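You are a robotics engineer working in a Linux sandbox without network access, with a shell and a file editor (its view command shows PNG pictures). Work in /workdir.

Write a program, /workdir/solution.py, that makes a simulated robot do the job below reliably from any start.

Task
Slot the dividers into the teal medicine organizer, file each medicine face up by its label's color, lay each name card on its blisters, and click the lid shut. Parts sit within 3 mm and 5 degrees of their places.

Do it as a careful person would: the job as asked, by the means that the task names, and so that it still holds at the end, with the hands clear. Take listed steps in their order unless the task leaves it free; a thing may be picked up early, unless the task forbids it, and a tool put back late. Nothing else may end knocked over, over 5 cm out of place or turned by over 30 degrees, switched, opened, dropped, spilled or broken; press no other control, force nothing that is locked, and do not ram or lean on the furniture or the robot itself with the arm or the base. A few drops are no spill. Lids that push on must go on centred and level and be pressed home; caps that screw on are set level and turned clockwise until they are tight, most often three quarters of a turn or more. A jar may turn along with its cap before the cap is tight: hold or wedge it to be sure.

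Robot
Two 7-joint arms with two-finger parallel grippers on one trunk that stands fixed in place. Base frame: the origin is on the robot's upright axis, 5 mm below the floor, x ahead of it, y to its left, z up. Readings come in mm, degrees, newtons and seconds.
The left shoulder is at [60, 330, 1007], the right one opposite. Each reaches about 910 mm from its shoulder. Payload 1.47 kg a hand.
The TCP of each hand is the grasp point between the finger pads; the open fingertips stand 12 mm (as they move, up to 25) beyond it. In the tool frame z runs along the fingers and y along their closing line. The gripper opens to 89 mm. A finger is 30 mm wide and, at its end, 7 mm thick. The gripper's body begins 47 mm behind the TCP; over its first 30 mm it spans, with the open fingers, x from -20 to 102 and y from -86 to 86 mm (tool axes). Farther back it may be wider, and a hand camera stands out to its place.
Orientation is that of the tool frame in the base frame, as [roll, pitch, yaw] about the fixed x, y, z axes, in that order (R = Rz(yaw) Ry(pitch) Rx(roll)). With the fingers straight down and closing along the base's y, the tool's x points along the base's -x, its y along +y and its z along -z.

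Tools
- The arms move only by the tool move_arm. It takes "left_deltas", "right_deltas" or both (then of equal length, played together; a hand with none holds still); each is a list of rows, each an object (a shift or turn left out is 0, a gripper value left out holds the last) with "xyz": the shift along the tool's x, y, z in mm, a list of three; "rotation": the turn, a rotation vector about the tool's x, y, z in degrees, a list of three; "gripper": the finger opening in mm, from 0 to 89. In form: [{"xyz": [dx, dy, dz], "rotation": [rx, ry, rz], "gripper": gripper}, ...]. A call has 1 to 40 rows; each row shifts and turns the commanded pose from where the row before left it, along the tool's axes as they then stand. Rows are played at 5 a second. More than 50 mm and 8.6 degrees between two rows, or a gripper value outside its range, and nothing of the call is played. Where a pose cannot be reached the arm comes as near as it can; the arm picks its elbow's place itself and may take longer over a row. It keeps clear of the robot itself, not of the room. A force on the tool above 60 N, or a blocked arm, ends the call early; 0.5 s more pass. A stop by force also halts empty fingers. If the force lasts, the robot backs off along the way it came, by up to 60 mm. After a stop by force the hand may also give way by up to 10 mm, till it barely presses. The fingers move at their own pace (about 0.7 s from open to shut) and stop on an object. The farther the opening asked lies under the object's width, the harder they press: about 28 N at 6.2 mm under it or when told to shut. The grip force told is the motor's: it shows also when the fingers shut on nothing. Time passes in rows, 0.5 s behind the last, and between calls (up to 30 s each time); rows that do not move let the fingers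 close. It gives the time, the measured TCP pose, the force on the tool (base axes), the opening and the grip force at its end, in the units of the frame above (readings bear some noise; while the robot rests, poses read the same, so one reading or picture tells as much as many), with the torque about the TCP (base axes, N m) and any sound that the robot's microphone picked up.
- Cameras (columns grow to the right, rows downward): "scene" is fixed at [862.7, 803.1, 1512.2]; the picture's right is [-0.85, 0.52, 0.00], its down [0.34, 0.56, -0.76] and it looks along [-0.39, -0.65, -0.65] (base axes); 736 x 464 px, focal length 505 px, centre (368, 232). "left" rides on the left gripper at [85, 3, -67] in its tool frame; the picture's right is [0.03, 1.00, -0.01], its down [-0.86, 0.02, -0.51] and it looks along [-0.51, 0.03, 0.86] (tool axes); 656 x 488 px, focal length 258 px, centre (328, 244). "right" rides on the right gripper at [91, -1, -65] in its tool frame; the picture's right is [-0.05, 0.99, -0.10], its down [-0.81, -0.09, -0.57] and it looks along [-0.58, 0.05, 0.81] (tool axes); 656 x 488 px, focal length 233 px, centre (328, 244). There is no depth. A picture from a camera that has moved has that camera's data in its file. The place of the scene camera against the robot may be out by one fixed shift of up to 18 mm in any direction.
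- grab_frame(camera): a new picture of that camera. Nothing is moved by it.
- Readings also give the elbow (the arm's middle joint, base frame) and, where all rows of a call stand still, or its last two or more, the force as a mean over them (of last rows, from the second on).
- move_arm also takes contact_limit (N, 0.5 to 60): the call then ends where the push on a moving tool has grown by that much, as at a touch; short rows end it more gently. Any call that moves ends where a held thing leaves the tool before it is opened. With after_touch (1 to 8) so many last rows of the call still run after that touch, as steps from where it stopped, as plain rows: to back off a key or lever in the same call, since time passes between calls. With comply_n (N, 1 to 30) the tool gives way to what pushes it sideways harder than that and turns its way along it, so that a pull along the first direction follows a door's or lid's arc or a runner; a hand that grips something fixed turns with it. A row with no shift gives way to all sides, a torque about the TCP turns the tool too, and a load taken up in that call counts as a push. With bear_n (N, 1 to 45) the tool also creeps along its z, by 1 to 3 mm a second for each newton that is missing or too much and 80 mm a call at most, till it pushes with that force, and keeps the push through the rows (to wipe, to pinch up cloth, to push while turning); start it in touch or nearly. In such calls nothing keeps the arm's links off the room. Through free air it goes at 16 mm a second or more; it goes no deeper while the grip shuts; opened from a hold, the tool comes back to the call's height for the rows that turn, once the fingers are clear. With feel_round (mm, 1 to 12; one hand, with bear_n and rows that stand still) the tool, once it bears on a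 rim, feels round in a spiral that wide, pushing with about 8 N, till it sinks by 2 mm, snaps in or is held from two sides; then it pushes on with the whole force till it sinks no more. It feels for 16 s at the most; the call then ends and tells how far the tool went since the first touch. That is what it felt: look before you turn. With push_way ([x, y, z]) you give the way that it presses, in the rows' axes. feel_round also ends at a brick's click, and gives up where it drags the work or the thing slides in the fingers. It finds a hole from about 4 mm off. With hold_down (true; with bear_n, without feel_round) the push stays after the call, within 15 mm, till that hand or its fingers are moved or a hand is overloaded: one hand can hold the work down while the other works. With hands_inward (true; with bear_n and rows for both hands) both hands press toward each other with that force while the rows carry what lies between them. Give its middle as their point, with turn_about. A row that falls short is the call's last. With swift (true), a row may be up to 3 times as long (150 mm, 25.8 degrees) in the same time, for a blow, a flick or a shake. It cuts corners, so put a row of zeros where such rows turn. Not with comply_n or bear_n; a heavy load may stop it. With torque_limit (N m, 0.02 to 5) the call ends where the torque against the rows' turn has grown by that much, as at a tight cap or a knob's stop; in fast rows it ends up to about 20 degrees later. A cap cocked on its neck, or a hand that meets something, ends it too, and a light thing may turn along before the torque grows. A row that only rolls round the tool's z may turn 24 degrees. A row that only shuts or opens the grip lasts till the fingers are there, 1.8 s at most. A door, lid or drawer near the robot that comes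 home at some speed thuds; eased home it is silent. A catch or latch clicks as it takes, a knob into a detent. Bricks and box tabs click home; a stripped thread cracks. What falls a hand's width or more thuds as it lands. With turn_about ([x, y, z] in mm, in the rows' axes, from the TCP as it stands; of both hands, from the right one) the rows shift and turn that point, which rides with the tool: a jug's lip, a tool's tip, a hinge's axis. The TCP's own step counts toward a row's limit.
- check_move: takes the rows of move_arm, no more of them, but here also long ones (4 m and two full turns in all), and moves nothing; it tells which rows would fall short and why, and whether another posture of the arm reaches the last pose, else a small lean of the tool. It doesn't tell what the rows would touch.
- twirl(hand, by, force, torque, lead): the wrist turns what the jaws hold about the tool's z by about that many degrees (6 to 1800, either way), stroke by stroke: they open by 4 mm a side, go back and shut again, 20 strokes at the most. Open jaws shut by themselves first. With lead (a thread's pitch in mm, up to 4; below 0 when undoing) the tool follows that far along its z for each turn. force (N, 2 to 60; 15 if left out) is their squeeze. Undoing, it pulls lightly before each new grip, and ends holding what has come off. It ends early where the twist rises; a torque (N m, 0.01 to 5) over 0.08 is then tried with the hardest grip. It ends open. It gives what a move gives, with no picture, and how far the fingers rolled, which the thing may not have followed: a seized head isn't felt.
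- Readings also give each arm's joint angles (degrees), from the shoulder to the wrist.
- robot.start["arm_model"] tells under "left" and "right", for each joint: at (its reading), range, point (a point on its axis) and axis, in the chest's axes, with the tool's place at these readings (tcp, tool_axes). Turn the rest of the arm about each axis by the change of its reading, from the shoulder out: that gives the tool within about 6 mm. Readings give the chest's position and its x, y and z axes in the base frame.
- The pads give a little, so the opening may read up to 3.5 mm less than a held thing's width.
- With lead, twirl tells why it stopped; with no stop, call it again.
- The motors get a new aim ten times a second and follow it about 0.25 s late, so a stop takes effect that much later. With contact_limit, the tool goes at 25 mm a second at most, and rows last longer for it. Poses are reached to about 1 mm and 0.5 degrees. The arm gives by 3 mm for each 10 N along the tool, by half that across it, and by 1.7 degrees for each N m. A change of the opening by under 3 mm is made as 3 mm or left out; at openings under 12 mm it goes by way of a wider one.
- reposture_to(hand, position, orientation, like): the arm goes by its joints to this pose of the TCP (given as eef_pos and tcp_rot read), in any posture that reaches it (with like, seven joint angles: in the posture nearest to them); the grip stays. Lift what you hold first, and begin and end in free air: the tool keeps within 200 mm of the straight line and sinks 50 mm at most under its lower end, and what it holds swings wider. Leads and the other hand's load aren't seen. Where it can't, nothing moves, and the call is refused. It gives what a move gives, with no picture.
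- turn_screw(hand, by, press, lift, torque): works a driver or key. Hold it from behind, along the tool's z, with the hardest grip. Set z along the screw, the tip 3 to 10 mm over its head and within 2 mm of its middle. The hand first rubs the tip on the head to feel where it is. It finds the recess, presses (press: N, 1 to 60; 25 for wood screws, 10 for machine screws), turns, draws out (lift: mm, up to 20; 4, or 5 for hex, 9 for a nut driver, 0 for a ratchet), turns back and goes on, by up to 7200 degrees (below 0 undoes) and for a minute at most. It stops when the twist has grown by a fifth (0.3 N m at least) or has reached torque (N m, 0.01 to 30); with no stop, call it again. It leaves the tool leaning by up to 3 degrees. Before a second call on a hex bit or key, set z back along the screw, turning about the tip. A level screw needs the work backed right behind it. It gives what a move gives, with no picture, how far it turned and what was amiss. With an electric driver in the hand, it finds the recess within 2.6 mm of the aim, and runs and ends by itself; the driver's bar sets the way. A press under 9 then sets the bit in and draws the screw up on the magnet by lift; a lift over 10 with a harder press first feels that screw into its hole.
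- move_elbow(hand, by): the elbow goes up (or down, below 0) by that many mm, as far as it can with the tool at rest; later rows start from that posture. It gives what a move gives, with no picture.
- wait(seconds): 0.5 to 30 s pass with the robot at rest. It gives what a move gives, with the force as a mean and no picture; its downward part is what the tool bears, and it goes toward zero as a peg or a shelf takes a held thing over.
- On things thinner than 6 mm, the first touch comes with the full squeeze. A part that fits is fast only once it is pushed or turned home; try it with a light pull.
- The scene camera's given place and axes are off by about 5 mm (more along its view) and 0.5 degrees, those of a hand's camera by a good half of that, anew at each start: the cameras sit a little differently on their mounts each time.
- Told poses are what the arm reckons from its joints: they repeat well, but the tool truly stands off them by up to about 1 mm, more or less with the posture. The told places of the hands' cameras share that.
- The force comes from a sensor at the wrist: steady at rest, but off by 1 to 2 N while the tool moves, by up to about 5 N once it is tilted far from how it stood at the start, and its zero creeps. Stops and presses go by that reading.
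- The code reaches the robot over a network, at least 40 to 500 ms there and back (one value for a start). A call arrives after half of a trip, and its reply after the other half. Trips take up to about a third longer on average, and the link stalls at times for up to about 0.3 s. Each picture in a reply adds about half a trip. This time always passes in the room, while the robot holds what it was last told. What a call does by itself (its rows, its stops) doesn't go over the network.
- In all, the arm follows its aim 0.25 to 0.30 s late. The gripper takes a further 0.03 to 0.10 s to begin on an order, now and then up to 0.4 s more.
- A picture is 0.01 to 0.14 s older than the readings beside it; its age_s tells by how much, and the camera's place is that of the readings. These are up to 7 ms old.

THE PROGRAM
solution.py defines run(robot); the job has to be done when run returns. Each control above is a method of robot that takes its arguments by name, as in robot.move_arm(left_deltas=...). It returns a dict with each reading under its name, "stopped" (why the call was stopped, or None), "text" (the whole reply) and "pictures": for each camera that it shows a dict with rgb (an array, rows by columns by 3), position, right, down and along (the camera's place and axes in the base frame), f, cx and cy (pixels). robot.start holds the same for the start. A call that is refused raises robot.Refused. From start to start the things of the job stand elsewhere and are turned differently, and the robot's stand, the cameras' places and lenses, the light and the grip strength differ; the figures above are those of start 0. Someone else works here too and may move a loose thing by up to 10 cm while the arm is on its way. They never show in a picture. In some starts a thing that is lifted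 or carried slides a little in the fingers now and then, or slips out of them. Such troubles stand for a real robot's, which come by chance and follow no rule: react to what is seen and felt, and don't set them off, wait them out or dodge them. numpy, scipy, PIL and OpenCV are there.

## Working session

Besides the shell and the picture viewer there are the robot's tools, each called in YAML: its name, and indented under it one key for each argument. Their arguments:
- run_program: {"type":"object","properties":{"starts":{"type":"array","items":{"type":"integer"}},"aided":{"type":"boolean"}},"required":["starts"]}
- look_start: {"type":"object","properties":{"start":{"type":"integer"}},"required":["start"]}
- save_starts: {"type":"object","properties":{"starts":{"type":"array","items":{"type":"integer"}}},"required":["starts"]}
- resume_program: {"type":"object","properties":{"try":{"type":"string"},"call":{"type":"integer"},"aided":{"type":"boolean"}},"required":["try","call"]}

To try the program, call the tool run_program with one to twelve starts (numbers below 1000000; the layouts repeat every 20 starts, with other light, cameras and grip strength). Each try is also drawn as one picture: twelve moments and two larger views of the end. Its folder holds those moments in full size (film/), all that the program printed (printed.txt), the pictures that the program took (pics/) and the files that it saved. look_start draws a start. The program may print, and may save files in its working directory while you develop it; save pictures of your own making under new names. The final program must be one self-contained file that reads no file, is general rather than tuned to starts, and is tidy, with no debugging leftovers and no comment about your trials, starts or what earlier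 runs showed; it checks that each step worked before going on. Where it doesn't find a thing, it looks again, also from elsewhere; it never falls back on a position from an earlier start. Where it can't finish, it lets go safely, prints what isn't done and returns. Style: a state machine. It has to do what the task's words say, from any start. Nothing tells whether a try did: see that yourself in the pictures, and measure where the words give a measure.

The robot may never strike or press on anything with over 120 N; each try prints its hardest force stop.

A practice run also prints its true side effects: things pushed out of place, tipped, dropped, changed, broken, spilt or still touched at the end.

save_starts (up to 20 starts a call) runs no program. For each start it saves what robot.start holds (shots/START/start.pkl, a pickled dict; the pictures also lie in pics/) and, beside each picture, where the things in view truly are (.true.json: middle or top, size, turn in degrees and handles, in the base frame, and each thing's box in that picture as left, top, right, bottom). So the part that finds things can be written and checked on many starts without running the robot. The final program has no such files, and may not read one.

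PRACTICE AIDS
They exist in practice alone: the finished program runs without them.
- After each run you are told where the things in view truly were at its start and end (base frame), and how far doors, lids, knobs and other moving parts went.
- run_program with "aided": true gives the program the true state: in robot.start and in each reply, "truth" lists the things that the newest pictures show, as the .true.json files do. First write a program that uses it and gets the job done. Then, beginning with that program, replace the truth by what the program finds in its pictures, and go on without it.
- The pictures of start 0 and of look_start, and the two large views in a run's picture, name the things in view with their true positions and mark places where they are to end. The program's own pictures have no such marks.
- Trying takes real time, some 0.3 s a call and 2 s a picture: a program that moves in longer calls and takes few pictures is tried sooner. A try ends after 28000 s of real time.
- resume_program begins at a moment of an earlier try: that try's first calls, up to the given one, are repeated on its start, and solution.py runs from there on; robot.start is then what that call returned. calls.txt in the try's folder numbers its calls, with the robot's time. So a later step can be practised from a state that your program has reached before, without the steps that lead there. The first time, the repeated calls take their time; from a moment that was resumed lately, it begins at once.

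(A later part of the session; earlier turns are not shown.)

```bash
cd /workdir && cat dev/src/h_job.py
```

```text
# --------------------------------------------------------------------------
# The job, as a state machine
# --------------------------------------------------------------------------

class State(enum.Enum):
    """Each value names the method of Job that does the step and gives the next state."""
    LOCATE = "locate"
    SURVEY = "survey"
    SEARCH = "search"
    CHOOSE = "choose"
    DRAG = "drag"
    APPROACH = "approach"
    GRASP = "grasp"
    HAND_OVER = "hand_over"
    CARRY = "carry"
    PLACE = "place"
    CHECK = "check"
    INSPECT = "inspect"
    SWING_LID = "swing_lid"
    LATCH = "latch"
    LET_GO = "let_go"
    RETIRE = "retire"
    END = "end"


# Rounds of looking: x, and y to the arm's side, in the organizer's frame; distance; twist.
TOURS = (((20, 0, 150, 45), (-40, 260, 180, 40), (20, 330, 180, 80),
          (80, 330, 180, 160), (130, 190, 180, 160), (-30, 60, 150, 120)),
         ((0, 30, 150, 80), (-40, 200, 180, 60), (130, 260, 180, 40),
          (20, 330, 180, 120), (90, 190, 180, 160), (-20, 90, 150, 150)),
         ((-20, -20, 150, 110), (-90, 150, 190, 40), (0, 420, 220, 60),
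          (120, 330, 200, 120), (-100, 330, 180, 140), (20, 70, 150, 50)))

# Where a divider is tried along its slot, by how often the slot has refused one.
NUDGES = 0, 0, 2.5, -2.5, 0, 4.5, -4.5

FAILED_FITS = ValueError, cv2.error     # raised where a picture gives a fit nothing to work on


class Job:
    MAX_TRIES = 12      # for one errand
    MAX_LID_TRIES = 10
    MAX_SETBACKS = 25

    def __init__(self, robot):
        self.robot = robot
        self.arms = [Arm(robot, "left"), Arm(robot, "right")]
        self.eyes = {arm: Eye(robot, arm) for arm in self.arms}
        self.tours = {arm: itertools.cycle(TOURS) for arm in self.arms}
        self.scene = Scene()
        self.arm = self.arms[0]     # the one at work
        self.errand = self.thing = self.plan = None
        self.held = None            # the grip that holds the thing
        self.vain_looks = []        # the poses from which the last close look showed nothing
        self.filings = {}           # by errand: the arm, its pose over the seat, and the seat
        self.doubted = []           # done errands that a later mishap may have undone
        self.latched = False
        self.setbacks = self.lid_tries = self.pursuits = 0

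    def run(self):
        state = State.LOCATE
        while state is not State.END:
            try:
                state = getattr(self, state.value)()
            except (Setback, self.robot.Refused, *FAILED_FITS) as setback:
                print(f"{state.value}: {setback}")
                self.setbacks += 1
                given_up = self.setbacks > self.MAX_SETBACKS + 2
                state = (State.END if state is State.RETIRE
                         else State.RETIRE if given_up else State.LET_GO)
        undone = [str(e) for e in self.scene.errands if not e.done] + ["lid"] * (not self.latched)
        if not self.scene.errands:
            print("Nothing is done: the organizer and its labels were not made out.")
        elif undone:
            print("Not done: " + ", ".join(undone))
        else:
            print("The organizer is filled and shut.")

    # ---- moving

    def heed(self, stopped):
        if stopped and SLIPPED in stopped:
            self.held = None
            raise Setback(f"the {self.errand} slipped out of the fingers")
        return stopped

    def move(self, path, opening=None, **options):
        """A move that nothing should stop."""
        if stopped := self.heed(self.arm.follow(path, opening, **options)):
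            raise Setback(stopped)

    def feel(self, path, limit, step=5.0):
        """A slow move; tells whether a touch ended it."""
        return bool(self.heed(self.arm.feel(path, limit, step)))

    def route(self, target, opening=None):
        arm = self.arm
        movers = [*gripper_blocks(arm.opening)]
        if opening is not None:
            movers += [*gripper_blocks(opening)]
        if self.held and self.held.arm is arm:
            movers.append(inv(self.held.hold) @ self.thing.kind.block)
        hands = [a.pose @ gripper_blocks(a.opening) for a in self.arms if a is not arm]
        obstacles = np.concatenate([self.scene.obstacles(but=self.held and self.thing), *hands])
        return plan_route(arm, target, np.array(movers), self.scene, obstacles)

    def travel(self, target, opening=None):
        """Takes the working hand through free air to the target."""
        self.move(self.route(target, opening), opening, rest=1)
        if apart(self.arm.pose, target) > 10:
            raise Setback(f"the {self.arm.name} hand fell short")

    def park(self, arm):
        """Takes a hand out of the way, and there straightens an arm that has wound itself up."""
        self.arm, height = arm, self.scene.counter + 260
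        target = arm.pose_at(np.array([*arm.shoulder[:2] + (240, 210 * arm.side), height,
                                       np.clip(arm.stance[3], 60, 300), 0, 0]))
        if apart(arm.pose, target) > 30:
            self.move(self.route(target), rest=1)
        if arm.winding > 20 and arm.pose[2, 3] > height - 35:
            arm.unwind(target)

    def use(self, arm):
        """Sets an arm to work, with the other one parked."""
        for other in sorted(self.arms, key=lambda other: other is not self.arm):
            if other is not arm or (arm.winding > 55 and not self.held):
                self.park(other)
        self.arm = arm

    def withdraw(self):
        if self.arm.pose[2, 3] < self.scene.counter + 230:
            self.arm.feel([backed_off(self.arm.pose, 3), backed_off(self.arm.pose)], 12)

    # ---- looking

    def look(self):
        view = self.eyes[self.arm].look()
        if self.held:
            load = view.tool @ inv(self.held.hold) @ swollen(self.thing.kind.block, 2)
            return view.behind([load])
        return view

    def track_organizer(self, *views):
        """Takes the organizer's pose from some views, if they show it plainly."""
        fit = fit_organizer(views, self.scene)
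        plain = fit.share > 0.5 and fit.count > 80
        if plain:
            self.scene.box = fit.pose
        return plain

    def aside(self, tool, *seen):
        """A clear pose near a tool's pose, and far from those seen from, for one more picture."""
        thing, obstacles, gripper = self.thing, self.scene.obstacles(), gripper_blocks(60)
        eye, screens = self.eyes[self.arm], self.scene.obstacles(but=thing, lid=False)
        face, size = thing.kind.upper_face(thing.pose)
        cameras = [pose @ eye.mount for pose in (tool, *seen, *self.vain_looks)]

        def cost(pose):
            shown = eye.preview(pose).behind(screens).shows(moved(face, border(size, 1))).mean()
            return (self.arm.strain(pose) + crowding(clearance(pose @ gripper, obstacles), 15)
                    - min(apart(pose @ eye.mount, camera) for camera in cameras) / 5
                    + apart(pose, self.arm.pose) / 100 - 30 * thing.fallen * shown)

        steps = [shift(x, y, 25) for x in (-45, 0) for y in (-50, 50)] + [shift(z=50)]
        steps += [level(0, 0, 25, yaw) for yaw in (-95, -65, 65, 95) if thing.fallen]
        frame = level(*tool[:3, 3], heading(tool))
        return min((frame @ step @ inv(frame) @ tool for step in steps), key=cost)

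    def examine(self, poses, opening=None):
        """Measures the thing from the poses in turn till it is plain; tells whether it was."""
        scene, thing, views = self.scene, self.thing, []
        for pose in poses:
            if pose is not self.arm.pose:
                self.travel(pose, opening)
            views.append(self.look())
            if len(views) < 2:
                continue
            if scene.contains(thing.pose):
                self.track_organizer(*(view.behind([thing.block]) for view in views))
            screened = [view.behind(scene.obstacles(but=thing, lid=False)) for view in views]
            if fit := (measure_fallen if thing.fallen else measure)(screened, thing, scene):
                thing.pose, self.vain_looks = fit.pose, []
                return True
        self.vain_looks = poses
        return False

    def vantage(self, arm, point, distance, twist):
        """A pose whose fingers point at the point, leaning no more than the reach asks for."""
        obstacles, gripper = self.scene.obstacles(), gripper_blocks(89)
        axis = turn("z", arm.azimuth(point) - 90)[:2, 0]
        for lean, extra in itertools.product(range(0, 50, 5), (0, 40, 80)):
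            pose = backed_off(arm.pose_at(np.array([*point, twist, *axis * lean])),
                              distance + extra)
            if arm.strain(pose) < 4 and clearance(pose @ gripper, obstacles) > 15:
                return pose
        return None

    def tour(self, arm):
        """Pictures of the organizer and of the counter on an arm's side of it."""
        self.use(arm)
        views = []
        for x, y, distance, twist in next(self.tours[arm]):
            pose = self.vantage(arm, moved(self.scene.box, (x, y * arm.side, 0)), distance, twist)
            if pose is not None:
                self.travel(pose, 89)
                views.append(self.look())
                if len(views) == 1:
                    self.track_organizer(views[0])
        if not views:
            raise Setback(f"the {arm.name} hand cannot get over the work")
        return views

    def take_stock(self, views, fallen=False):
        """Notes the lid's angle and the things still to be filed; tells whether all are seen."""
        scene = self.scene
        scene.lid = lid_angle(views, scene.box)
        views = [view.behind(scene.box @ ORGANIZER) for view in views]
        scene.things = scene.loose(HOLDER)
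        wanted = collections.Counter((e.kind, e.colour) for e in scene.errands if not e.done)
        for (kind, colour), count in wanted.items():
            errands = [e for e in scene.errands if (e.kind, e.colour) == (kind, colour)]
            loose = [thing for thing in find_things(views, kind, colour, scene)
                     if all(scene.offset(thing.pose, e)[0] > 10 for e in errands if e.done)]
            loose = sorted(loose, key=scene.doubts)[:count]
            if fallen and (len(loose) < count or any(e.tries for e in errands)):
                loose = sorted(with_fallen(views, kind, colour, loose, scene),
                               key=scene.doubts)[:count]
            scene.things += loose
            wanted[kind, colour] -= len(loose)
        if holder := find_holder(views, scene):
            scene.things = [thing for thing in scene.things if thing.kind is not HOLDER] + [holder]
        return not wanted.total()

    def accept(self, thing, errand):
        """Ticks an errand off if its thing was set down by hand and sits in its place."""
        distance, angle = self.scene.offset(thing.pose, errand)
        allowance = 1 + 0.2 * max(0, errand.checks - 1)
        if (errand.set_down and errand.wants(thing)
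                and distance < 1.8 * allowance and angle < 3.5 * allowance):
            errand.done = True
            self.scene.things.remove(thing)
            if distance > 3 or angle > 5:
                print(f"The {errand} stays {distance:.1f} mm and {angle:.0f} degrees "
                      "off its place.")
        return errand.done

    # ---- gripping

    def reach_in(self, grip, tool):
        """Brings the open fingers round the thing; beside a flat one they go down to the ground."""
        arm = grip.arm
        touched = (self.feel([backed_off(tool, STANDOFF - 15), backed_off(tool, 8)], 4)
                   or self.feel([backed_off(tool, -9 * grip.flat)], 3, 2 if grip.flat else 4))
        if touched and (inv(tool) @ arm.pose)[2, 3] < -3:
            self.scene.shunned.append(tool)
            raise Setback(f"the hand met something on its way to the {self.errand}")
        if grip.flat:
            growth = fingertip(grip.width + 3) - fingertip(arm.opening)
            self.move([backed_off(arm.pose, growth)], grip.width + 3, rest=1)
            self.feel([backed_off(arm.pose, -4)], 3, step=1)

    def shut_on(self, grip):
        """Shuts the fingers on the thing, on a delicate one by small steps."""
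        arm, kind, width = grip.arm, self.thing.kind, grip.width
        if kind.gentle:
            for opening in np.arange(width - 0.55, width - 2.5, -0.2):
                arm.grip(opening + 4, opening)
                if arm.squeeze >= kind.gentle:
                    break
        else:
            arm.grip(max(0, width - (4 if grip.flat else 2)))
        if not arm.pinches(width):
            arm.grip(grip.opening)
            self.scene.shunned.append(arm.pose)
            self.scene.refuted += [self.thing.pose] * (not grip.flat)
            raise Setback(f"the fingers missed the {self.errand}")

    def take(self, grip, pose):
        """Takes the thing, which is at that pose, with a grip."""
        tool = pose @ grip.hold
        self.reach_in(grip, tool)
        self.shut_on(grip)
        along, _, deeper = (inv(tool) @ grip.arm.pose)[:3, 3]
        grounded = grip.flat and deeper < 4.5       # the ground then sets the depth of the grip
        self.held = replace(grip, hold=grip.hold @ shift(along, 0, 0 if grounded else deeper))
        self.errand.set_down, self.pursuits = False, 0

    def open_hand(self):
        self.arm.grip(release_opening(self.held.width))
        self.held = None

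    def put_back(self):
        """Sets the thing down where it was taken; should that fail, next time under the hand."""
        grip, thing = self.held, self.thing
        tool = thing.pose @ grip.hold
        thing.pose = raised(grip.arm.pose, tool[2, 3] - grip.arm.pose[2, 3]) @ inv(grip.hold)
        self.use(grip.arm)
        if norm((tool - grip.arm.pose)[:2, 3]) > 5:
            self.travel(backed_off(tool))
        self.feel([tool], 4)
        self.open_hand()

    def seated_tool(self):
        """The tool's pose with the thing in its seat."""
        nudge = NUDGES[self.errand.refusals % len(NUDGES)] * (self.thing.kind is DIVIDER)
        return self.scene.box @ shift(nudge) @ self.plan.seat @ self.held.hold

    def follow_organizer(self):
        self.pursuits += 1
        if self.pursuits > 3:
            raise Setback("the organizer does not stay put")
        return State.CARRY

    # ---- states: finding the things

    def locate(self):
        """Finds the organizer roughly, moving the hands only at their height."""
        views = [eye.first for eye in self.eyes.values()]
        stations = itertools.product(((330, -150), (380, 60), (260, -250)), self.arms)
        while (fit := max(map(find_organizer, views), key=lambda fit: fit.count)).pose is None:
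            (ahead, outward), self.arm = next(stations, ((0, 0), self.arm))
            if not ahead:
                return State.END
            stance, arm = self.arm.stance, self.arm
            station = np.array([*arm.shoulder[:2] + (ahead, outward * arm.side), *stance[2:]])
            arm.follow([arm.pose_at(s) for s in np.linspace(stance, station, 8)[1:]], rest=1)
            views = [self.look()]
            arm.follow([arm.pose_at(s) for s in np.linspace(station, stance, 8)[1:]])
        self.scene.box = fit.pose
        return State.SURVEY

    def survey(self):
        """Tunes both cameras, reads the labels and finds the things."""
        scene, views = self.scene, []
        for arm, eye in self.eyes.items():
            own = self.tour(arm)
            if not eye.find_mount(own):
                raise Setback(f"the {arm.name} camera does not make out its fingers")
            box = find_organizer(own[0]).pose
            if box is None:
                raise Setback(f"the {arm.name} camera does not make out the organizer")
            eye.balance(own[0], box)
            scene.box, scene.labels = box, read_labels(own[0], box) or scene.labels
            self.track_organizer(own[0])
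            views += own
        if not scene.labels:
            raise Setback("the labels cannot be read")
        scene.errands = list_errands(scene.labels)
        return State.CHOOSE if self.take_stock(views) else State.SEARCH

    def search(self):
        """Looks round, from ever more places, till all things are seen that are still loose."""
        views = []
        for _ in TOURS:
            for arm in sorted(self.arms, key=lambda arm: arm is not self.arm):
                views += self.tour(arm)
            if self.take_stock(views, fallen=True):
                break
        self.doubted = [e for e in self.scene.errands if e.done and 0 < e.stage == self.scene.stage]
        return State.CHOOSE

    def choose(self):
        """Picks the next errand of the stage in hand; what lies astray comes first."""
        scene = self.scene
        for errand in scene.errands:
            any(errand.done or self.accept(thing, errand) for thing in list(scene.things))
        if any(errand.stage < scene.stage for errand in self.doubted):
            return State.INSPECT
        pending = [e for e in scene.errands if not e.done]
        waiting = [e for e in pending if e.stage == scene.stage and e.tries < self.MAX_TRIES]
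        if not waiting:
            return State.RETIRE if pending else State.SWING_LID
        pairs = [(errand, thing) for errand in waiting[:1 if waiting[0].kind is DIVIDER else None]
                 for thing in scene.things if errand.wants(thing)]
        pairs = [pair for pair in pairs if scene.contains(pair[1].pose)] or pairs
        options = [(plan, errand, thing) for errand, thing in pairs
                   if (plan := plan_errand(self.arms, thing, errand, scene))]
        if options:
            self.plan, self.errand, self.thing = min(options, key=lambda option: (
                not scene.astray(option[2]),
                option[0].cost + 20 * (option[0].grips[0].arm is not self.arm)))
            self.errand.tries += 1
            awkward = self.plan.cost > 115 and scene.slides(self.thing)
            return State.DRAG if awkward and self.errand.tries % 3 else State.APPROACH
        waiting[0].tries += 3
        for self.errand, self.thing in pairs:
            if scene.slides(self.thing):
                return State.DRAG
        print(f"choose: no {waiting[0]} is seen where a hand can take it")
        return State.SEARCH

    # ---- states: filing one thing

    def drag(self):
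        """Slides a thing with the fingertips, to its seat or to where they can get round it."""
        arm, (start, end) = plan_drag(self.arms, self.thing, self.errand, self.scene)
        self.use(arm)
        self.travel(raised(start), 0)
        if (self.feel([raised(start, 40), raised(start, 8)], 3)
                or self.feel([raised(start, -8)], 3, 1.5)):
            self.move([end @ inv(start) @ arm.pose], step=2, rest=1, bear_n=3)
            self.thing.pose = end @ inv(start) @ self.thing.pose
        self.move([raised(arm.pose, height) for height in (2, 6, 16, 35, STANDOFF)], rest=1)
        return State.CHECK

    def approach(self):
        """Measures the thing from beside its standoff and from there."""
        grip, thing, expected = self.plan.grips[0], self.thing, self.thing.pose
        self.use(grip.arm)
        standoff = backed_off(expected @ grip.hold)
        beside = self.aside(standoff)
        if not self.examine([beside, standoff, self.aside(standoff, beside)], grip.opening):
            print(f"approach: the {self.errand} is not where it was")
            self.scene.refuted.append(expected)
            return State.SEARCH
        if (self.accept(thing, self.errand)
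                or apart(thing.pose, expected) > 7 or askew(thing.pose, expected) > 10):
            return State.CHOOSE
        if apart(self.arm.pose, standoff) > 10:
            self.travel(standoff)
        return State.GRASP

    def grasp(self):
        self.take(self.plan.grips[0], self.thing.pose)
        lifted = raised if self.scene.contains(self.thing.pose) else backed_off
        self.move([lifted(self.arm.pose, distance) for distance in (5, 15, STANDOFF)], step=25)
        if not self.thing.kind.gentle and not self.arm.pinches(self.held.width):
            self.heed(SLIPPED)
        return State.HAND_OVER if self.plan.meetings else State.CARRY

    def hand_over(self):
        """Passes the thing to the other hand, which takes it from another side."""
        giver, taker, thing, plan = self.held, self.plan.grips[1], self.thing, self.plan
        self.travel(plan.meetings[0] @ giver.hold)
        pose, self.arm = giver.arm.pose @ inv(giver.hold), taker.arm
        self.travel(backed_off(pose @ taker.hold), taker.opening)
        self.take(taker, pose)
        thing.pose = thing.pose @ giver.hold @ inv(taker.hold)      # should it have to be put back
        plan.grips, plan.meetings, self.arm = plan.grips[1:], plan.meetings[1:], giver.arm
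        self.arm.grip(giver.opening)
        self.move([backed_off(self.arm.pose)], step=12)
        self.use(taker.arm)
        return State.HAND_OVER if plan.meetings else State.CARRY

    def carry(self):
        """Brings the thing over its seat, and sees from there where the organizer now stands."""
        self.travel(raised(self.seated_tool()))
        if not self.track_organizer(self.look()):
            self.travel(raised(self.seated_tool(), 2 * STANDOFF))
            if not self.track_organizer(self.look()):
                raise Setback("the organizer is not where it was")
        if apart(raised(self.seated_tool()), self.arm.pose) < 7:
            return State.PLACE
        return self.follow_organizer()

    def place(self):
        """Lowers the thing, and lets go if it is down and the organizer has stayed put."""
        arm, scene, tool = self.arm, self.scene, self.seated_tool()
        self.move([raised(tool, 50)], step=10)
        self.feel([raised(tool, 45), tool], 7 if self.thing.kind is DIVIDER else 4)
        shifted, short = not has_stayed(self.look(), scene), arm.pose[2, 3] - tool[2, 3]
        if shifted or short > 10:
            self.move([raised(arm.pose, STANDOFF - short)], step=10)
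            if shifted:
                return self.follow_organizer()
            self.errand.refusals += 1
            raise Setback(f"the {self.errand} does not go down to its seat")
        self.open_hand()
        self.errand.set_down = True
        seat = level(*self.errand.seat[:3, 3], heading(self.plan.seat))
        self.thing.pose = scene.box @ seat
        self.filings[self.errand] = arm, inv(scene.box) @ raised(arm.pose), seat
        self.move([raised(arm.pose, height) for height in (4, 12, 26, STANDOFF)], rest=1)
        return State.CHECK

    def check(self):
        """Measures how the thing sits; one that is off its place is taken up again."""
        thing, above = self.thing, self.arm.pose
        beside = self.aside(above)
        self.errand.checks += 1
        if not self.examine([above, beside, self.aside(above, beside)]):
            print(f"check: the {self.errand} is not seen where it was left")
            return State.SEARCH
        if not self.accept(thing, self.errand):
            print(f"check: the {self.errand} is off its place")
        return State.CHOOSE

    def inspect(self):
        """Goes back over a filed thing to check it again."""
        errand = self.errand = self.doubted.pop()
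        arm, above, seat = self.filings[errand]
        self.use(arm)
        self.travel(self.scene.box @ above, release_opening(errand.kind.size[1]))
        self.thing, errand.done = Thing(errand.kind, errand.colour, self.scene.box @ seat), False
        self.scene.things.append(self.thing)
        return State.CHECK

    # ---- states: the lid, and the end

    def swing_lid(self):
        """Takes the lid's edge loosely between the fingers and leads it down."""
        scene = self.scene
        self.lid_tries += 1
        arm, poses = plan_swing(self.arms, scene)
        self.use(arm)
        self.travel(poses[0], 80)
        self.track_organizer(self.look())
        arm, poses = plan_swing([arm], scene)
        self.travel(poses[0])
        for opening, path in ((80, poses[1:3]), (24, poses[3:4]), (24, poses[4:])):
            if arm.feel(path, 6, opening=opening):
                raise Setback("the lid does not swing freely")
        self.move([backed_off(arm.pose, 45)], step=6)
        scene.lid = 3
        return State.LATCH

    def over_lid(self, x, height):
        """The pose with the shut fingertips so high over the middle line of the shut lid."""
        arm, point = self.arm, self.scene.box @ shift(x, 0, LID_TOP + fingertip(0) + height)
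        return min((point @ turn("z", yaw) @ DOWN for yaw in (-90, 90)),
                   key=lambda pose: abs(arm.posture(pose)[1] - arm.stance[3]))

    def feel_lid(self):
        """How far the lid stands above its shut height; None if it is not over the organizer."""
        arm, clicks = self.arm, self.arm.clicks
        self.travel(self.over_lid(-55, 25))
        if not self.feel([self.over_lid(-55, -9)], 3, step=2):
            return None
        if arm.clicks and not clicks:       # a light catch has taken under the mere touch
            return self.feel_lid()
        return arm.pose[2, 3] - self.over_lid(-55, 0)[2, 3]

    def press_lid(self, gape):
        """Presses over the catch, a little harder each time, till it clicks."""
        arm = self.arm
        self.move([self.over_lid(x, gape + 4) for x in (-55, -69)], step=10)
        idle, clicks = arm.support, arm.clicks
        for _ in range(20):
            if arm.push(2.5) or arm.clicks > clicks or arm.support - idle > 52:
                break
        arm.push(-0.6 * max(arm.support - idle, 5))
        self.move([self.over_lid(-69, 20)], step=10)

    def latch(self):
        """Feels that the lid is down, presses it home, and feels that it stays there."""
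        scene, arm = self.scene, self.arm
        self.lid_tries += 1
        self.use(arm)
        self.travel(self.over_lid(-60, 80), 0)
        scene.lid = 3
        self.track_organizer(self.look())
        gape = ajar = self.feel_lid()
        if ajar is not None and (3.2 if arm.clicks else -5) < ajar < 12:
            self.press_lid(ajar)
            gape = self.feel_lid()
        self.move([self.over_lid(-55, 30), self.over_lid(-60, 80)], rest=1)
        if gape is None:
            scene.lid = 100
            print("latch: the lid is not down")
            return State.SEARCH if self.lid_tries < self.MAX_LID_TRIES else State.RETIRE
        pressed = scene.box
        self.track_organizer(self.look())
        if gape > max(3.2, ajar - 4.5) or apart(pressed, scene.box) > 15:
            raise Setback("the lid has not clicked shut")
        self.latched = True
        return State.RETIRE

    def let_go(self):
        """After a setback: puts a held thing back and draws the hand away."""
        if self.held:
            if self.arm is not self.held.arm:
                self.withdraw()
            self.put_back()
        self.withdraw()
        if self.setbacks > self.MAX_SETBACKS or self.lid_tries >= self.MAX_LID_TRIES:
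            return State.RETIRE
        if self.lid_tries:
            return State.LATCH
        return State.SEARCH if self.scene.errands else State.SURVEY

    def retire(self):
        for arm in sorted(self.arms, key=lambda arm: arm is not self.arm):
            self.park(arm)
        return State.END


def run(robot):
    Job(robot).run()
```

```bash
cd /workdir && cat dev/src/a_geometry.py dev/src/b_parts.py
```

```text
"""Fill the teal medicine organizer: dividers, medicines, name cards, then the lid.

Lengths are in mm, angles in degrees, forces in N; a pose is a 4 x 4 matrix.
The organizer's own frame lies on the counter under its middle, with x toward
the hinge and y along the rows of compartments.
"""
import collections
import contextlib
import copy
import enum
import functools
import itertools
from dataclasses import dataclass, field, replace

import cv2
import numpy as np
from numpy.linalg import inv, norm
from scipy.linalg import null_space
from scipy.ndimage import binary_closing, binary_fill_holes, binary_opening, maximum_filter
from scipy.optimize import least_squares, linear_sum_assignment
from scipy.signal import fftconvolve
from scipy.spatial.transform import Rotation


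# --------------------------------------------------------------------------
# Geometry
# --------------------------------------------------------------------------

def shift(x=0.0, y=0.0, z=0.0):
    pose = np.eye(4)
    pose[:3, 3] = x, y, z
    return pose


def turn(axis, degrees):
    i, j = {"x": (1, 2), "y": (2, 0), "z": (0, 1)}[axis]
    cos, sin = np.cos(np.radians(degrees)), np.sin(np.radians(degrees))
    pose = np.eye(4)
    pose[i, i], pose[i, j], pose[j, i], pose[j, j] = cos, -sin, sin, cos
    return pose


SIDES = [turn(*way) for way in zip("xxxxyy", (0, 180, 90, 270, 90, 270))]   # top, bottom, the rest


def spin(vector):
    """The turn that a rotation vector in degrees stands for."""
    pose = np.eye(4)
    pose[:3, :3] = cv2.Rodrigues(np.radians(np.asarray(vector, float)))[0]
    return pose


def spin_of(pose):
    return Rotation.from_matrix(pose[:3, :3]).as_rotvec(degrees=True)


def level(x, y, z, yaw):
    return shift(x, y, z) @ turn("z", yaw)


def heading(pose):
    return np.degrees(np.arctan2(pose[1, 0], pose[0, 0]))


def tilt(pose):
    return np.degrees(np.arccos(np.clip(pose[2, 2], -1, 1)))


def moved(pose, points):
    return np.asarray(points, float) @ pose[:3, :3].T + pose[:3, 3]


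def apart(first, second):
    return norm(first[:3, 3] - second[:3, 3])


def askew(first, second):
    return norm(spin_of(inv(first) @ second))


def wrap(angle, period=360.0):
    return (angle + period / 2) % period - period / 2


def unit(vectors):
    return vectors / (norm(vectors, axis=-1, keepdims=True) + 1e-9)


def block(xs, ys, zs):
    """A cuboid, as the matrix that maps the cube from -1 to 1 onto it."""
    spans = np.array([xs, ys, zs], float)
    return shift(*spans.mean(axis=1)) @ np.diag([*np.ptp(spans, axis=1) / 2, 1])


def swollen(blocks, margin):
    blocks = np.array(blocks)
    blocks[..., :3, :3] *= 1 + margin / norm(blocks[..., :3, :3], axis=-2, keepdims=True)
    return blocks


def clearance(movers, obstacles, enough=25.0):
    """The least gap between two sets of cuboids, by their separating axes."""
    movers = movers.reshape(-1, 4, 4)
    offsets = obstacles[None, :, :3, 3] - movers[:, None, :3, 3]
    radii = [norm(blocks[:, :3, :3], axis=(1, 2)) for blocks in (movers, obstacles)]
    i, j = np.nonzero(norm(offsets, axis=-1) - radii[0][:, None] - radii[1] < enough)
    ours, theirs = movers[i, :3, :3].swapaxes(1, 2), obstacles[j, :3, :3].swapaxes(1, 2)
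    edges = np.concatenate([ours, theirs], axis=1)
    crosses = np.cross(ours[:, :, None], theirs[:, None]).reshape(-1, 9, 3)
    axes = unit(np.concatenate([edges, crosses + 1e-3], axis=1))    # parallel edges: any axis
    gaps = (np.abs(axes @ offsets[i, j][:, :, None])[..., 0]
            - np.abs(axes @ edges.swapaxes(1, 2)).sum(axis=-1))
    return gaps.max(axis=1).min(initial=enough)


# --------------------------------------------------------------------------
# The things of the job, and the gripper
# --------------------------------------------------------------------------

@dataclass(frozen=True)
class Kind:
    """A sort of thing. Its frame is at its middle; it is gripped across its y."""
    name: str
    size: tuple
    bites: tuple = ()   # how far the fingertips may go below its top, best first
    gentle: float = 0   # the grip force that is enough for it, if it is delicate
    round: bool = False
    rests: tuple = (0,)  # how high above the counter it may be found lying
    seat_height: float = 4.0    # the same, once it is filed

    @property
    def block(self):
        return np.diag([*np.divide(self.size, 2), 1])

    @property
    def thin(self):
        return min(self.size) < 5

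    @property
    def faces(self):
        """The frame of each face, with z pointing out, and the thing's size in that frame."""
        return [(side @ shift(z=size[2] / 2), size)
                for side in SIDES for size in [np.abs(self.size @ side[:3, :3]).round(3)]]

    def upper_face(self, pose):
        """The face that shows most from above at a pose."""
        return max(((pose @ face, size) for face, size in self.faces),
                   key=lambda face: face[0][2, 2] / face[1][2])

    @property
    def spins(self):
        """Turns about its upright axis that leave its shape as it is."""
        return range(0, 360, 15 if self.round else 180)


DIVIDER = Kind("divider", (69, 2, 36), (20, 14), rests=(5, 0))
CARTON = Kind("carton", (54, 32, 24), (16, 9), gentle=1.5)
TUB = Kind("tub", (38, 38, 32), (18, 10), round=True)
POT = Kind("pot", (35, 35, 24.4), (16, 9), round=True)
BUNDLE = Kind("blister bundle", (48, 32, 21.2), (15, 10), gentle=1.5)
CARD = Kind("name card", (50, 38, 1.5), (8, 5), gentle=1.2, rests=(14, 0), seat_height=25.2)
HOLDER = Kind("divider holder", (128, 60, 15))

MEDICINES = {"red": CARTON, "purple": TUB, "yellow": POT,
             "blue": BUNDLE, "green": BUNDLE, "pink": BUNDLE}

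HALF_DEPTH, HALF_WIDTH, RIM, WALL, FLOOR = 75.0, 115.0, 42.0, 2.0, 4.0
ROWS, COLUMNS, SLOTS = (-36.7, 36.7), (-75.4, 0.0, 75.4), (-37.7, 37.7)
SLOT_PLAY = 7       # how far a divider can lean in its holder
HINGE = shift(76.5, 0, 43)
LID_LENGTH, LID_TOP = 156.0, 45.0

ORGANIZER = np.array(
    [block((x - WALL / 2, x + WALL / 2), (-HALF_WIDTH, HALF_WIDTH), (0, RIM))
     for x in (WALL / 2 - HALF_DEPTH, 0, HALF_DEPTH - WALL / 2)]
    + [block((-HALF_DEPTH, HALF_DEPTH), (s * HALF_WIDTH, s * (HALF_WIDTH - WALL)), (0, RIM))
       for s in (-1, 1)])
RIBS = np.array([block(xs, (y - 4.2, y + 4.2), (0, RIM))       # in pairs, they form the slots
                 for xs in ((-73, -69), (-5.2, 5.2), (69, 73)) for y in SLOTS])
DOWN = turn("y", 180)


def lid_frame(angle):
    """In the organizer's frame: x from the hinge to the lid's edge, z to its inside."""
    return HINGE @ turn("y", angle - 180)


def fingertip(opening):
    """How far the fingertips stand beyond the tool's point."""
    return np.interp(opening, (0, 10, 20, 35, 50, 70, 89), (25, 25.5, 25.5, 24.9, 23.3, 19, 12.6))


PADS = [0, 4]   # among the gripper's blocks


@functools.cache
def gripper_blocks(opening):
    """Of each finger the pad, back, link and knuckle; then the body, the wrist and the camera."""
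    gap, tip = opening / 2, fingertip(opening)
    knuckle = np.array([0, np.interp(opening, (0, 40, 89), (51, 69, 86)),
                        np.interp(opening, (0, 40, 89), (-36, -45, -70))])
    link = knuckle - (0, gap + 14, tip - 38)
    finger = np.array([
        block((-15, 15), (gap, gap + 7), (tip - 37, tip)),
        block((-9, 9), (gap + 7, gap + 15), (tip - 45, tip - 8)),
        shift(*knuckle) @ turn("x", np.degrees(np.arctan2(link[2], link[1])))
        @ block((-8, 8), (-norm(link), 0), (-14, 0)),
        block((-8, 8), (40, knuckle[1]), (knuckle[2] - 30, knuckle[2]))])
    body = [block((-22, 30), (-52, 52), (-80, -45)),
            block((-38, 38), (-52, 52), (-150, -80)),
            block((-42, 42), (-42, 42), (-290, -150)),
            block((-56, -32), (-16, 16), (-115, -77)),
            block((74, 114), (-16, 16), (-95, -60)),
            block((37, 90), (-13, 13), (-125, -85))]
    return np.concatenate([finger, turn("z", 180) @ finger, body])


@dataclass(eq=False)
class Thing:
    kind: Kind
    colour: str
    pose: np.ndarray

    @property
    def block(self):
        return self.pose @ self.kind.block

    @property
    def fallen(self):
        return bool(tilt(self.pose) > 15)


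@dataclass(eq=False)
class Errand:
    """One thing to be brought to its seat, a pose in the organizer's frame."""
    kind: Kind
    colour: str
    seat: np.ndarray
    stage: int
    tries: int = 0
    refusals: int = 0
    checks: int = 0
    set_down: bool = False
    done: bool = False

    def __str__(self):
        return f"{self.colour} {self.kind.name}"

    def wants(self, thing):
        return (thing.kind, thing.colour) == (self.kind, self.colour)


def list_errands(labels):
    """The dividers, then the medicines by their labels' colours, then the cards on the blisters."""
    errands = [Errand(DIVIDER, "white", shift(x, y, FLOOR + DIVIDER.size[2] / 2), 0)
               for x in ROWS[::-1] for y in SLOTS[::-1]]
    for colour, kind in MEDICINES.items():
        floor = level(*labels[colour], FLOOR, -90)
        errands.append(Errand(kind, colour, floor @ shift(z=kind.size[2] / 2), 1))
        if kind is BUNDLE:
            errands.append(
                Errand(CARD, colour, floor @ shift(z=kind.size[2] + CARD.size[2] / 2), 2))
    return sorted(errands, key=lambda errand: errand.stage)


@dataclass
class Scene:
    """What is known of the counter: the organizer, its lid, the loose things, the errands."""
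    box: np.ndarray = None
    lid: float = 120.0
    labels: dict = field(default_factory=dict)
    things: list = field(default_factory=list)
    errands: list = field(default_factory=list)
    shunned: list = field(default_factory=list)     # poses of the tool at which a grip failed
    refuted: list = field(default_factory=list)     # poses at which a thing proved not to be

    @property
    def counter(self):
        return self.box[2, 3]

    @property
    def stage(self):
        return min((errand.stage for errand in self.errands if not errand.done), default=np.inf)

    def loose(self, kind):
        return [thing for thing in self.things if thing.kind is kind]

    def contains(self, pose):
        x, y, _ = np.abs(moved(inv(self.box), pose[:3, 3]))
        return x < HALF_DEPTH and y < HALF_WIDTH

    def doubts(self, thing):
        return sum(apart(thing.pose, pose) < 15 and abs(tilt(thing.pose) - tilt(pose)) < 30
                   for pose in self.refuted)

    def slides(self, thing):
        """Whether a thing may be dragged: a standing divider may not, nor a card on its stand."""
        down = self.contains(thing.pose) or thing.pose[2, 3] < self.counter + 8
        return thing.fallen or not thing.kind.thin or (thing.kind is CARD and down)

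    def astray(self, thing):
        """Whether a thing has fallen, or is a divider that stands outside the holder."""
        return thing.fallen or (thing.kind is DIVIDER and thing.pose[2, 3] < self.counter + 20.5)

    def offset(self, pose, errand):
        """How far a pose is off an errand's seat, and by what angle."""
        error = inv(self.box @ errand.seat) @ pose
        yaw = (0 if errand.kind.round
               else wrap(heading(error), 180 if errand.kind is DIVIDER else 90))
        return max(norm(error[:2, 3]), abs(error[2, 3])), max(tilt(error), abs(yaw))

    def contents(self):
        """The organizer's walls and what has been put between them, in its frame."""
        filed = [e.seat @ e.kind.block for e in self.errands if e.done]
        return np.array([*ORGANIZER, *filed])

    def obstacles(self, but=None, lid=True):
        fixed = [*self.contents(), *RIBS, block((-900, 900), (-900, 900), (-50, -2))]
        if lid:
            fixed.append(lid_frame(self.lid)
                         @ block((0, LID_LENGTH + 8), (-HALF_WIDTH - 3, HALF_WIDTH + 3), (-4, 4)))
        loose = [thing.block for thing in self.things if thing is not but]
        return np.array([*(self.box @ np.array(fixed)), *loose])
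```

```bash
cd /workdir && cat dev/src/d_planner.py
```

```text
# --------------------------------------------------------------------------
# Planning
# --------------------------------------------------------------------------

STANDOFF = 62.0     # how far before a thing or a seat the hand stops to look
GIVE = 2.0          # by which the loose organizer yields to the sloping backs of the fingers

# With their costs: squarely like the label, tipped a little away from the lid, or crosswise.
SEATINGS = (0, np.eye(4)), (8, shift(z=1) @ turn("x", 4)), (45, turn("z", 90))


@dataclass(eq=False)
class Grip:
    """How one hand holds a thing."""
    cost: float
    arm: Arm
    hold: np.ndarray    # the tool's pose in the thing's frame
    width: float        # of the thing between the fingers
    opening: float      # of the fingers on their way to it
    flat: bool = False  # by the edges of something that lies flat


@dataclass
class Plan:
    """How a thing gets to its seat: in one hand, or changing hands at meeting poses."""
    cost: float
    grips: tuple
    seat: np.ndarray
    meetings: tuple = ()


def cheapest(options):
    """The cheapest of some grips or plans; None if none is possible."""
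    return min((option for option in options if option and option.cost < np.inf),
               key=lambda option: option.cost, default=None)


def backed_off(tool, distance=STANDOFF):
    return tool @ shift(z=-distance)


def raised(tool, distance=STANDOFF):
    return shift(z=distance) @ tool


def release_opening(width):
    return max(14.0, width + 3.0)


def holds(kind, offsets=(0, -9, 9)):
    """Ways to hold a kind, leaning about the closing line, with their costs; cheapest first."""
    options = []
    for (rank, bite), lean, offset in itertools.product(
            enumerate(kind.bites), range(-40, 41, 5), (0,) if kind.round else offsets):
        pivot = min(bite - 1, 10)
        corner = 0 if bite > 1 else 15 * np.sign(lean)
        hold = (shift(offset, 0, kind.size[2] / 2 - bite + pivot) @ turn("y", lean) @ DOWN
                @ shift(corner, 0, pivot - fingertip(kind.size[1])))
        options.append((5 * rank + abs(lean) / 5 + (lean / 15) ** 2
                        + (abs(offset) + abs(corner)) / 2, hold))
    return sorted(options, key=lambda option: option[0])


def aspects(kind):
    """A kind as other kinds, in other frames: one for each side and way to grip it from there."""
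    for order, side in itertools.product(itertools.permutations(range(3)), (1, -1)):
        frame = np.eye(4)[:, [*order, 3]]
        frame[:3, 2] *= side
        frame[:3, 0] = np.cross(frame[:3, 1], frame[:3, 2])
        length, width, height = np.take(kind.size, order)
        if width < 75:
            yield replace(kind, size=(length, width, height), round=False,
                          bites=(15, 9) if height > 5 else (1,)), frame


def crowding(gap, ample):
    """The cost of passing something with so small a gap."""
    return np.inf if gap < 0.2 else 30 * max(0, 1 - gap / ample) ** 2


def room(way, opening, obstacles, inside):
    """The gap that the hand has at some poses, inside the organizer or out of it."""
    hand = way[:, None] @ gripper_blocks(opening)
    gap = clearance(hand, obstacles)
    if inside and gap > -GIVE and any(
            clearance(way[:, None] @ shift(y=y) @ gripper_blocks(opening), obstacles) > -0.4
            for y in GIVE * np.array([0, -0.5, 0.5, -1, 1])):
        gap = min(gap + GIVE, clearance(hand[:, PADS], obstacles) - 1)
    return gap


def exposure(tool, scene):
    """The cost of a low camera beyond the work, where things are not measured."""
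    camera = moved(inv(scene.box) @ tool, (110, 0, -60))
    beyond = camera[0] - max(HALF_DEPTH, moved(inv(scene.box), tool[:3, 3])[0] + 20)
    return max(0, beyond) / 20 * np.clip((150 - camera[2]) / 60, 0, 2)


def rate_pick(arm, thing, hold, width, scene, obstacles, bound=np.inf):
    """The grip that takes a thing with a hold, unless it costs more than the bound."""
    tool, best = thing.pose @ hold, None
    way = np.array([backed_off(tool, distance) for distance in np.linspace(0, STANDOFF, 4)])
    cost = (max(arm.strain(way[0]), arm.strain(way[-1])) + exposure(tool, scene)
            + sum(60 for other in scene.shunned
                  if apart(tool, other) < 12 and askew(tool, other) < 18))
    inside = scene.contains(thing.pose)
    margins = {10: 0, 6: 1} if thing.fallen else {18: 0, 12: 1, 7: 2}
    for margin, extra in (margins | ({3.5: 15} if inside else {})).items():
        if cost + extra < bound and tilt(tool @ DOWN) < 52:
            gap = room(way, width + margin, obstacles, inside)
            if cost + extra + crowding(gap, 7) < bound:
                bound = cost + extra + crowding(gap, 7)
                best = Grip(bound, arm, hold, width, width + margin)
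    return best


def rate_places(arm, errand, hold, scene, obstacles):
    """The seat turned each way round in which a hold can set the thing down, with the cost."""
    opening = release_opening(errand.kind.size[1])
    seatings = SEATINGS[:1] if errand.kind is DIVIDER or errand.kind.round else SEATINGS
    for (cost, seating), angle in itertools.product(seatings, errand.kind.spins):
        seat = errand.seat @ seating @ turn("z", angle)
        way = np.array([raised(scene.box @ seat @ hold, d) for d in np.linspace(0, STANDOFF, 4)])
        cost += max(arm.strain(way[0]), arm.strain(way[-1]))
        if cost < np.inf:
            cost += crowding(room(way, opening, obstacles, True), 7)
        if cost < np.inf:
            yield cost, seat


def plan_transfer(arms, thing, errand, scene):
    """The best way for one hand to take a thing to its seat, or None."""
    kind, obstacles = thing.kind, scene.obstacles(but=thing)
    cramped = scene.contains(thing.pose) and not (kind.thin or kind.round)
    turns = [turn("z", angle) @ turn("x", roll)     # the shutting fingers take up a small roll
             for angle in kind.spins for roll in ((0, -4, 4, -7, 7) if cramped else (0,))]
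    best = Plan(np.inf, (), errand.seat)
    for (cost, hold), arm in itertools.product(holds(kind), arms):
        cost += norm(thing.pose[:3, 3] - arm.shoulder) / 100
        places = list(rate_places(arm, errand, hold, scene, obstacles)) if cost < best.cost else []
        bound = max((best.cost - cost - place_cost for place_cost, _ in places), default=0)
        for turned in turns if bound > 0 else ():
            grip = rate_pick(arm, thing, turned @ hold, kind.size[1], scene, obstacles, bound)
            for place_cost, seat in places if grip else ():
                seat = seat @ inv(turned)
                swing = (abs(heading(inv(thing.pose) @ scene.box @ seat))
                         / (15 if kind is CARD else 120))
                plan = Plan(cost + grip.cost + tilt(turned) + place_cost + swing, (grip,), seat)
                best = cheapest([best, plan]) or best
    return cheapest([best])


def find_meeting(giver, taker, scene, obstacles):
    """A pose of the thing in free air at which each hand leans to its own side, or None."""
    left, right = (-grip.hold[:3, 2] for grip in sorted((giver, taker), key=lambda g: -g.arm.side))
    across = unit(left - right)
    up = unit(left + right + 0.001 * np.cross(across, giver.hold[:3, 0]))
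    axes = np.eye(4)
    axes[:3, :3] = np.cross(across, up), across, up
    best = 30, None
    for y, yaw, pitch in itertools.product((-170, 0, 170), (0, -25, 25), (0, -25, 25)):
        pose = level(*moved(scene.box, (-35, y, 150)), yaw) @ turn("y", pitch) @ axes
        cost = (abs(yaw) + abs(pitch)) / 10 + abs(pose[1, 3]) / 40
        for grip, distance in itertools.product((giver, taker), (0, STANDOFF)):
            tool = backed_off(pose @ grip.hold, distance)
            cost += grip.arm.strain(tool)
            if cost < best[0]:
                cost += crowding(clearance(tool @ gripper_blocks(grip.opening), obstacles), 20)
        if cost < best[0]:
            best = cost, pose
    return best[1]


def first_grips(arms, thing, scene, obstacles):
    """Every way to take a thing as it lies, cheapest first."""
    grips = []
    for arm, (aspect, frame) in itertools.product(arms, aspects(thing.kind)):
        end = max(aspect.size[0] / 2 - 11, 9)
        options = holds(aspect, (0, -end, end)) if (thing.pose @ frame)[2, 2] > 0.35 else ()
        for (cost, hold), angle in itertools.product(options, (0, 180)):
            grip = rate_pick(arm, thing, frame @ turn("z", angle) @ hold, aspect.size[1],
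                             scene, obstacles)
            if grip:
                flat = aspect.size[2] < 5
                grips.append(
                    replace(grip, cost=grip.cost + cost * (1 + 2 * flat) + 15 * flat, flat=flat))
    return sorted(grips, key=lambda grip: grip.cost)


def middle_grips(arm, kind):
    """Ways to hold a thing squarely from any side while the other hand changes its grip."""
    return [Grip(cost, arm, frame @ turn("z", angle) @ hold, aspect.size[1], aspect.size[1] + 16)
            for aspect, frame in aspects(kind) if aspect.size[2] > 5
            for cost, hold in holds(aspect)[:1] for angle in (0, 180)]


def last_grips(arms, errand, scene, obstacles):
    """Ways to hold a thing for setting it down, each with its seat, cheapest first."""
    kind, options = errand.kind, []
    for arm, (cost, hold) in itertools.product(arms, holds(kind)):
        places = rate_places(arm, errand, hold, scene, obstacles)
        place_cost, seat = min(places, key=lambda place: place[0], default=(np.inf, None))
        for angle in range(0, 360, 90 if kind.round else 180) if place_cost < np.inf else ():
            grip = Grip(cost + place_cost, arm, turn("z", angle) @ hold,
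                        kind.size[1], kind.size[1] + 16)
            options.append((grip, seat @ turn("z", -angle)))
    return sorted(options, key=lambda option: option[0].cost)


def plan_handover(arms, thing, errand, scene):
    """A way to take a thing as it lies and pass it from hand to hand, once or twice; or None."""
    @functools.cache
    def meeting(*grips):
        hands = [np.concatenate([backed_off(grip.hold, distance) @ gripper_blocks(grip.opening)
                                 for distance in (0, 25)]) for grip in grips]
        return find_meeting(*grips, scene, obstacles) if clearance(*hands, enough=3) > 2 else None

    obstacles = scene.obstacles(but=thing)
    firsts, lasts = (first_grips(arms, thing, scene, obstacles),
                     last_grips(arms, errand, scene, obstacles))
    middles = [grip for arm in arms for grip in middle_grips(arm, thing.kind)]
    chains = [((first, last), seat) for first in firsts[:120] for last, seat in lasts[:80]]
    chains += [((first, middle, last), seat)
               for first in firsts[:30] for middle in middles for last, seat in lasts[:20]]
    plans = [Plan(sum(30 + grip.cost for grip in grips) - 30, grips, seat) for grips, seat in chains
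             if all(giver.arm is not taker.arm for giver, taker in itertools.pairwise(grips))]
    best, planned = (np.inf, None), set()
    for plan in sorted(plans, key=lambda plan: plan.cost):
        first, pairs = plan.grips[0], list(itertools.pairwise(plan.grips))
        if (plan.cost < best[0] and first not in planned
                and all(meeting(*pair) is not None for pair in pairs)):
            planned.add(first)
            plan.meetings = tuple(meeting(*pair) for pair in pairs)
            ends = thing.pose @ first.hold, plan.meetings[0] @ first.hold
            twist = np.ptp([first.arm.posture(tool)[1] for tool in ends])   # works a pinch loose
            best = min(best, (plan.cost + max(0, twist - 70) / 3, plan), key=lambda pair: pair[0])
    return best[1]


def plan_errand(arms, thing, errand, scene):
    plan = plan_transfer(arms, thing, errand, scene)
    if plan and plan.cost < 80:
        return plan
    return cheapest([plan, plan_handover(arms, thing, errand, scene)])


def roomy_spots(thing, scene, obstacles):
    """Poses to which a thing can be slid, the best first: where the fingers get round it."""
    face, (length, width, height) = thing.kind.upper_face(thing.pose)
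    start = level(*thing.pose[:2, 3], scene.counter + max(8, height - 5), heading(face))
    plate = np.diag([length / 2 - 5 * thing.kind.round, width / 2 - 5 * thing.kind.round, 1, 1])
    pinches = [turn("z", angle) @ backed_off(DOWN, fingertip(opening)) @ gripper_blocks(opening)[:8]
               for angle, opening in ((90, length + 7), (0, width + 7))]
    steps, turns = range(-32, 33, 8), (0, -25, 25) if thing.kind.thin else (0,)
    slides = [*itertools.product(steps, steps, (0,), turns),
              *((*(inv(start) @ scene.box @ shift(*cell))[:2, 3], 0, 0)
                for cell in scene.labels.values())]
    ends = []
    for slide in slides:
        way = np.array([start @ level(*np.multiply(slide, part)) for part in (0.5, 1)])
        if (norm(slide[:2]) < 50 and way[1, 0, 3] >= min(start[0, 3], scene.box[0, 3] - 60)
                and clearance(way @ plate, obstacles) > -1):
            gap = max(clearance(way[1] @ pinch, obstacles, enough=8) for pinch in pinches)
            ends.append((abs(norm(slide) - 15) / 5 - 3 * gap, way[1] @ inv(start) @ thing.pose))
    return sorted(ends, key=lambda end: end[0])[:12]


def plan_drag(arms, thing, errand, scene):
    """An arm and two poses for sliding a thing with the fingertips to its seat or to more room."""
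    obstacles, seat = scene.obstacles(but=thing), scene.box @ errand.seat
    if thing.kind is DIVIDER or thing.fallen or apart(thing.pose, seat) > 30:
        ends = roomy_spots(thing, scene, obstacles)
    else:
        yaw = heading(inv(seat) @ thing.pose)
        ends = [(0, seat @ turn("z", yaw if thing.kind.round else yaw - wrap(yaw, 90)))]
    height = thing.kind.upper_face(thing.pose)[1][2]
    top = max(thing.pose[2, 3] + height / 2, scene.counter + 4) + fingertip(0)
    best = np.inf, None, None
    for (cost, end), arm, yaw in itertools.product(ends, arms, range(0, 360, 30)):
        tools = np.array([level(*pose[:2, 3], top, heading(pose @ inv(thing.pose) @ seat) + yaw)
                          for pose in (thing.pose, end)]) @ DOWN
        cost += (max(map(arm.strain, [*tools, raised(tools[0])])) + apart(arm.pose, end) / 200
                 + crowding(clearance(tools[:, None] @ gripper_blocks(0), obstacles), 6))
        if cost < best[0]:
            best = cost, arm, tools
    if best[1] is None:
        raise Setback(f"the {thing.kind.name} cannot be got at")
    return best[1:]


def plan_route(arm, target, movers, scene, obstacles):
    """Poses that take the hand to the target, round the lid and the last joint's dead zone."""
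    ends = arm.stance, arm.stance_of(target)
    wanted = min(8, *(clearance(pose @ movers, obstacles) - 1 for pose in (arm.pose, target)))

    def detours(stance):
        outward = np.sign(moved(inv(scene.box), stance[:3])[1])
        for x, y, z in ((0, 0, 0), (0, 0, 30), (-60, 0, 0), (0, 60, 0), (-70, 60, 30),
                        (-130, 20, 0), (-30, 0, 120), (-200, 40, 20), (-60, 110, 60)):
            yield np.array([*scene.box[:3, :3] @ (x, outward * y, z), 0, 0, 0])

    best = -np.inf, None
    for leave, arrive in sorted(itertools.product(*map(detours, ends)),
                                key=lambda pair: norm(pair[0]) + norm(pair[1])):
        corners = ends[0], ends[0] + leave, ends[1] + arrive, ends[1]
        path = []
        for a, b in zip(corners, corners[1:]):
            yaw = arm.azimuth(b) - arm.azimuth(a) + arm.side * (b[3] - a[3])
            count = int(np.ceil(max(norm(b[:3] - a[:3]) / 44, norm((yaw, *(b - a)[4:])) / 7.2)))
            path += [arm.pose_at(stance) for stance in np.linspace(a, b, count + 1)[1:]]
        path = path or [target]
        if all(160 < arm.posture(pose)[0] < arm.REACH + 2 for pose in path):
            gap = clearance(np.array(path)[:, None] @ movers, obstacles)
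            if gap >= wanted:
                return path
            best = max(best, (gap, path), key=lambda option: option[0])
    if best[0] < 1:
        raise Setback(f"the {arm.name} hand finds no clear way")
    return best[1]


def plan_swing(arms, scene):
    """An arm and its poses for taking the lid's edge between the fingers and leading it down.

    The poses are: over the edge, astride it, with the lid nearly upright, the same with
    the fingers narrowed to a loose cage, and from there along the lid's arc.
    """
    def pose(angle, opening, across, side, lean, slack=3.0):
        edge = moved(lid_frame(angle), (LID_LENGTH, across, 0))
        return (scene.box @ shift(*edge) @ turn("y", -lean) @ turn("z", -90 * side) @ DOWN
                @ shift(0, side * (slack - opening / 2), 17 - fingertip(opening)))

    best = np.inf, None, None
    upright = min(scene.lid, 104)
    for arm, across, side, lean in itertools.product(
            arms, (-85, -45, 45, 85), (-1, 1), range(0, 30, 5)):
        astride = pose(scene.lid, 80, across, side, lean, slack=13)
        poses = [backed_off(astride, 36), astride, pose(upright, 80, across, side, lean),
                 pose(upright, 24, across, side, lean)]
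        poses += [pose(angle, 24, across, side, np.interp(angle, (15, 85), (35, lean)),
                       np.interp(angle, (60, 100), (18, 3)))
                  for angle in np.linspace(upright, 14, 16)[1:]]
        cost = max(map(arm.strain, poses)) + lean + abs(across) / 40 \
            + abs(arm.posture(astride)[1] - arm.stance[3]) / 90 + apart(arm.pose, astride) / 200
        if cost < best[0]:
            best = cost, arm, poses
    if best[1] is None:
        raise Setback("the lid's edge is out of reach")
    return best[1:]
```

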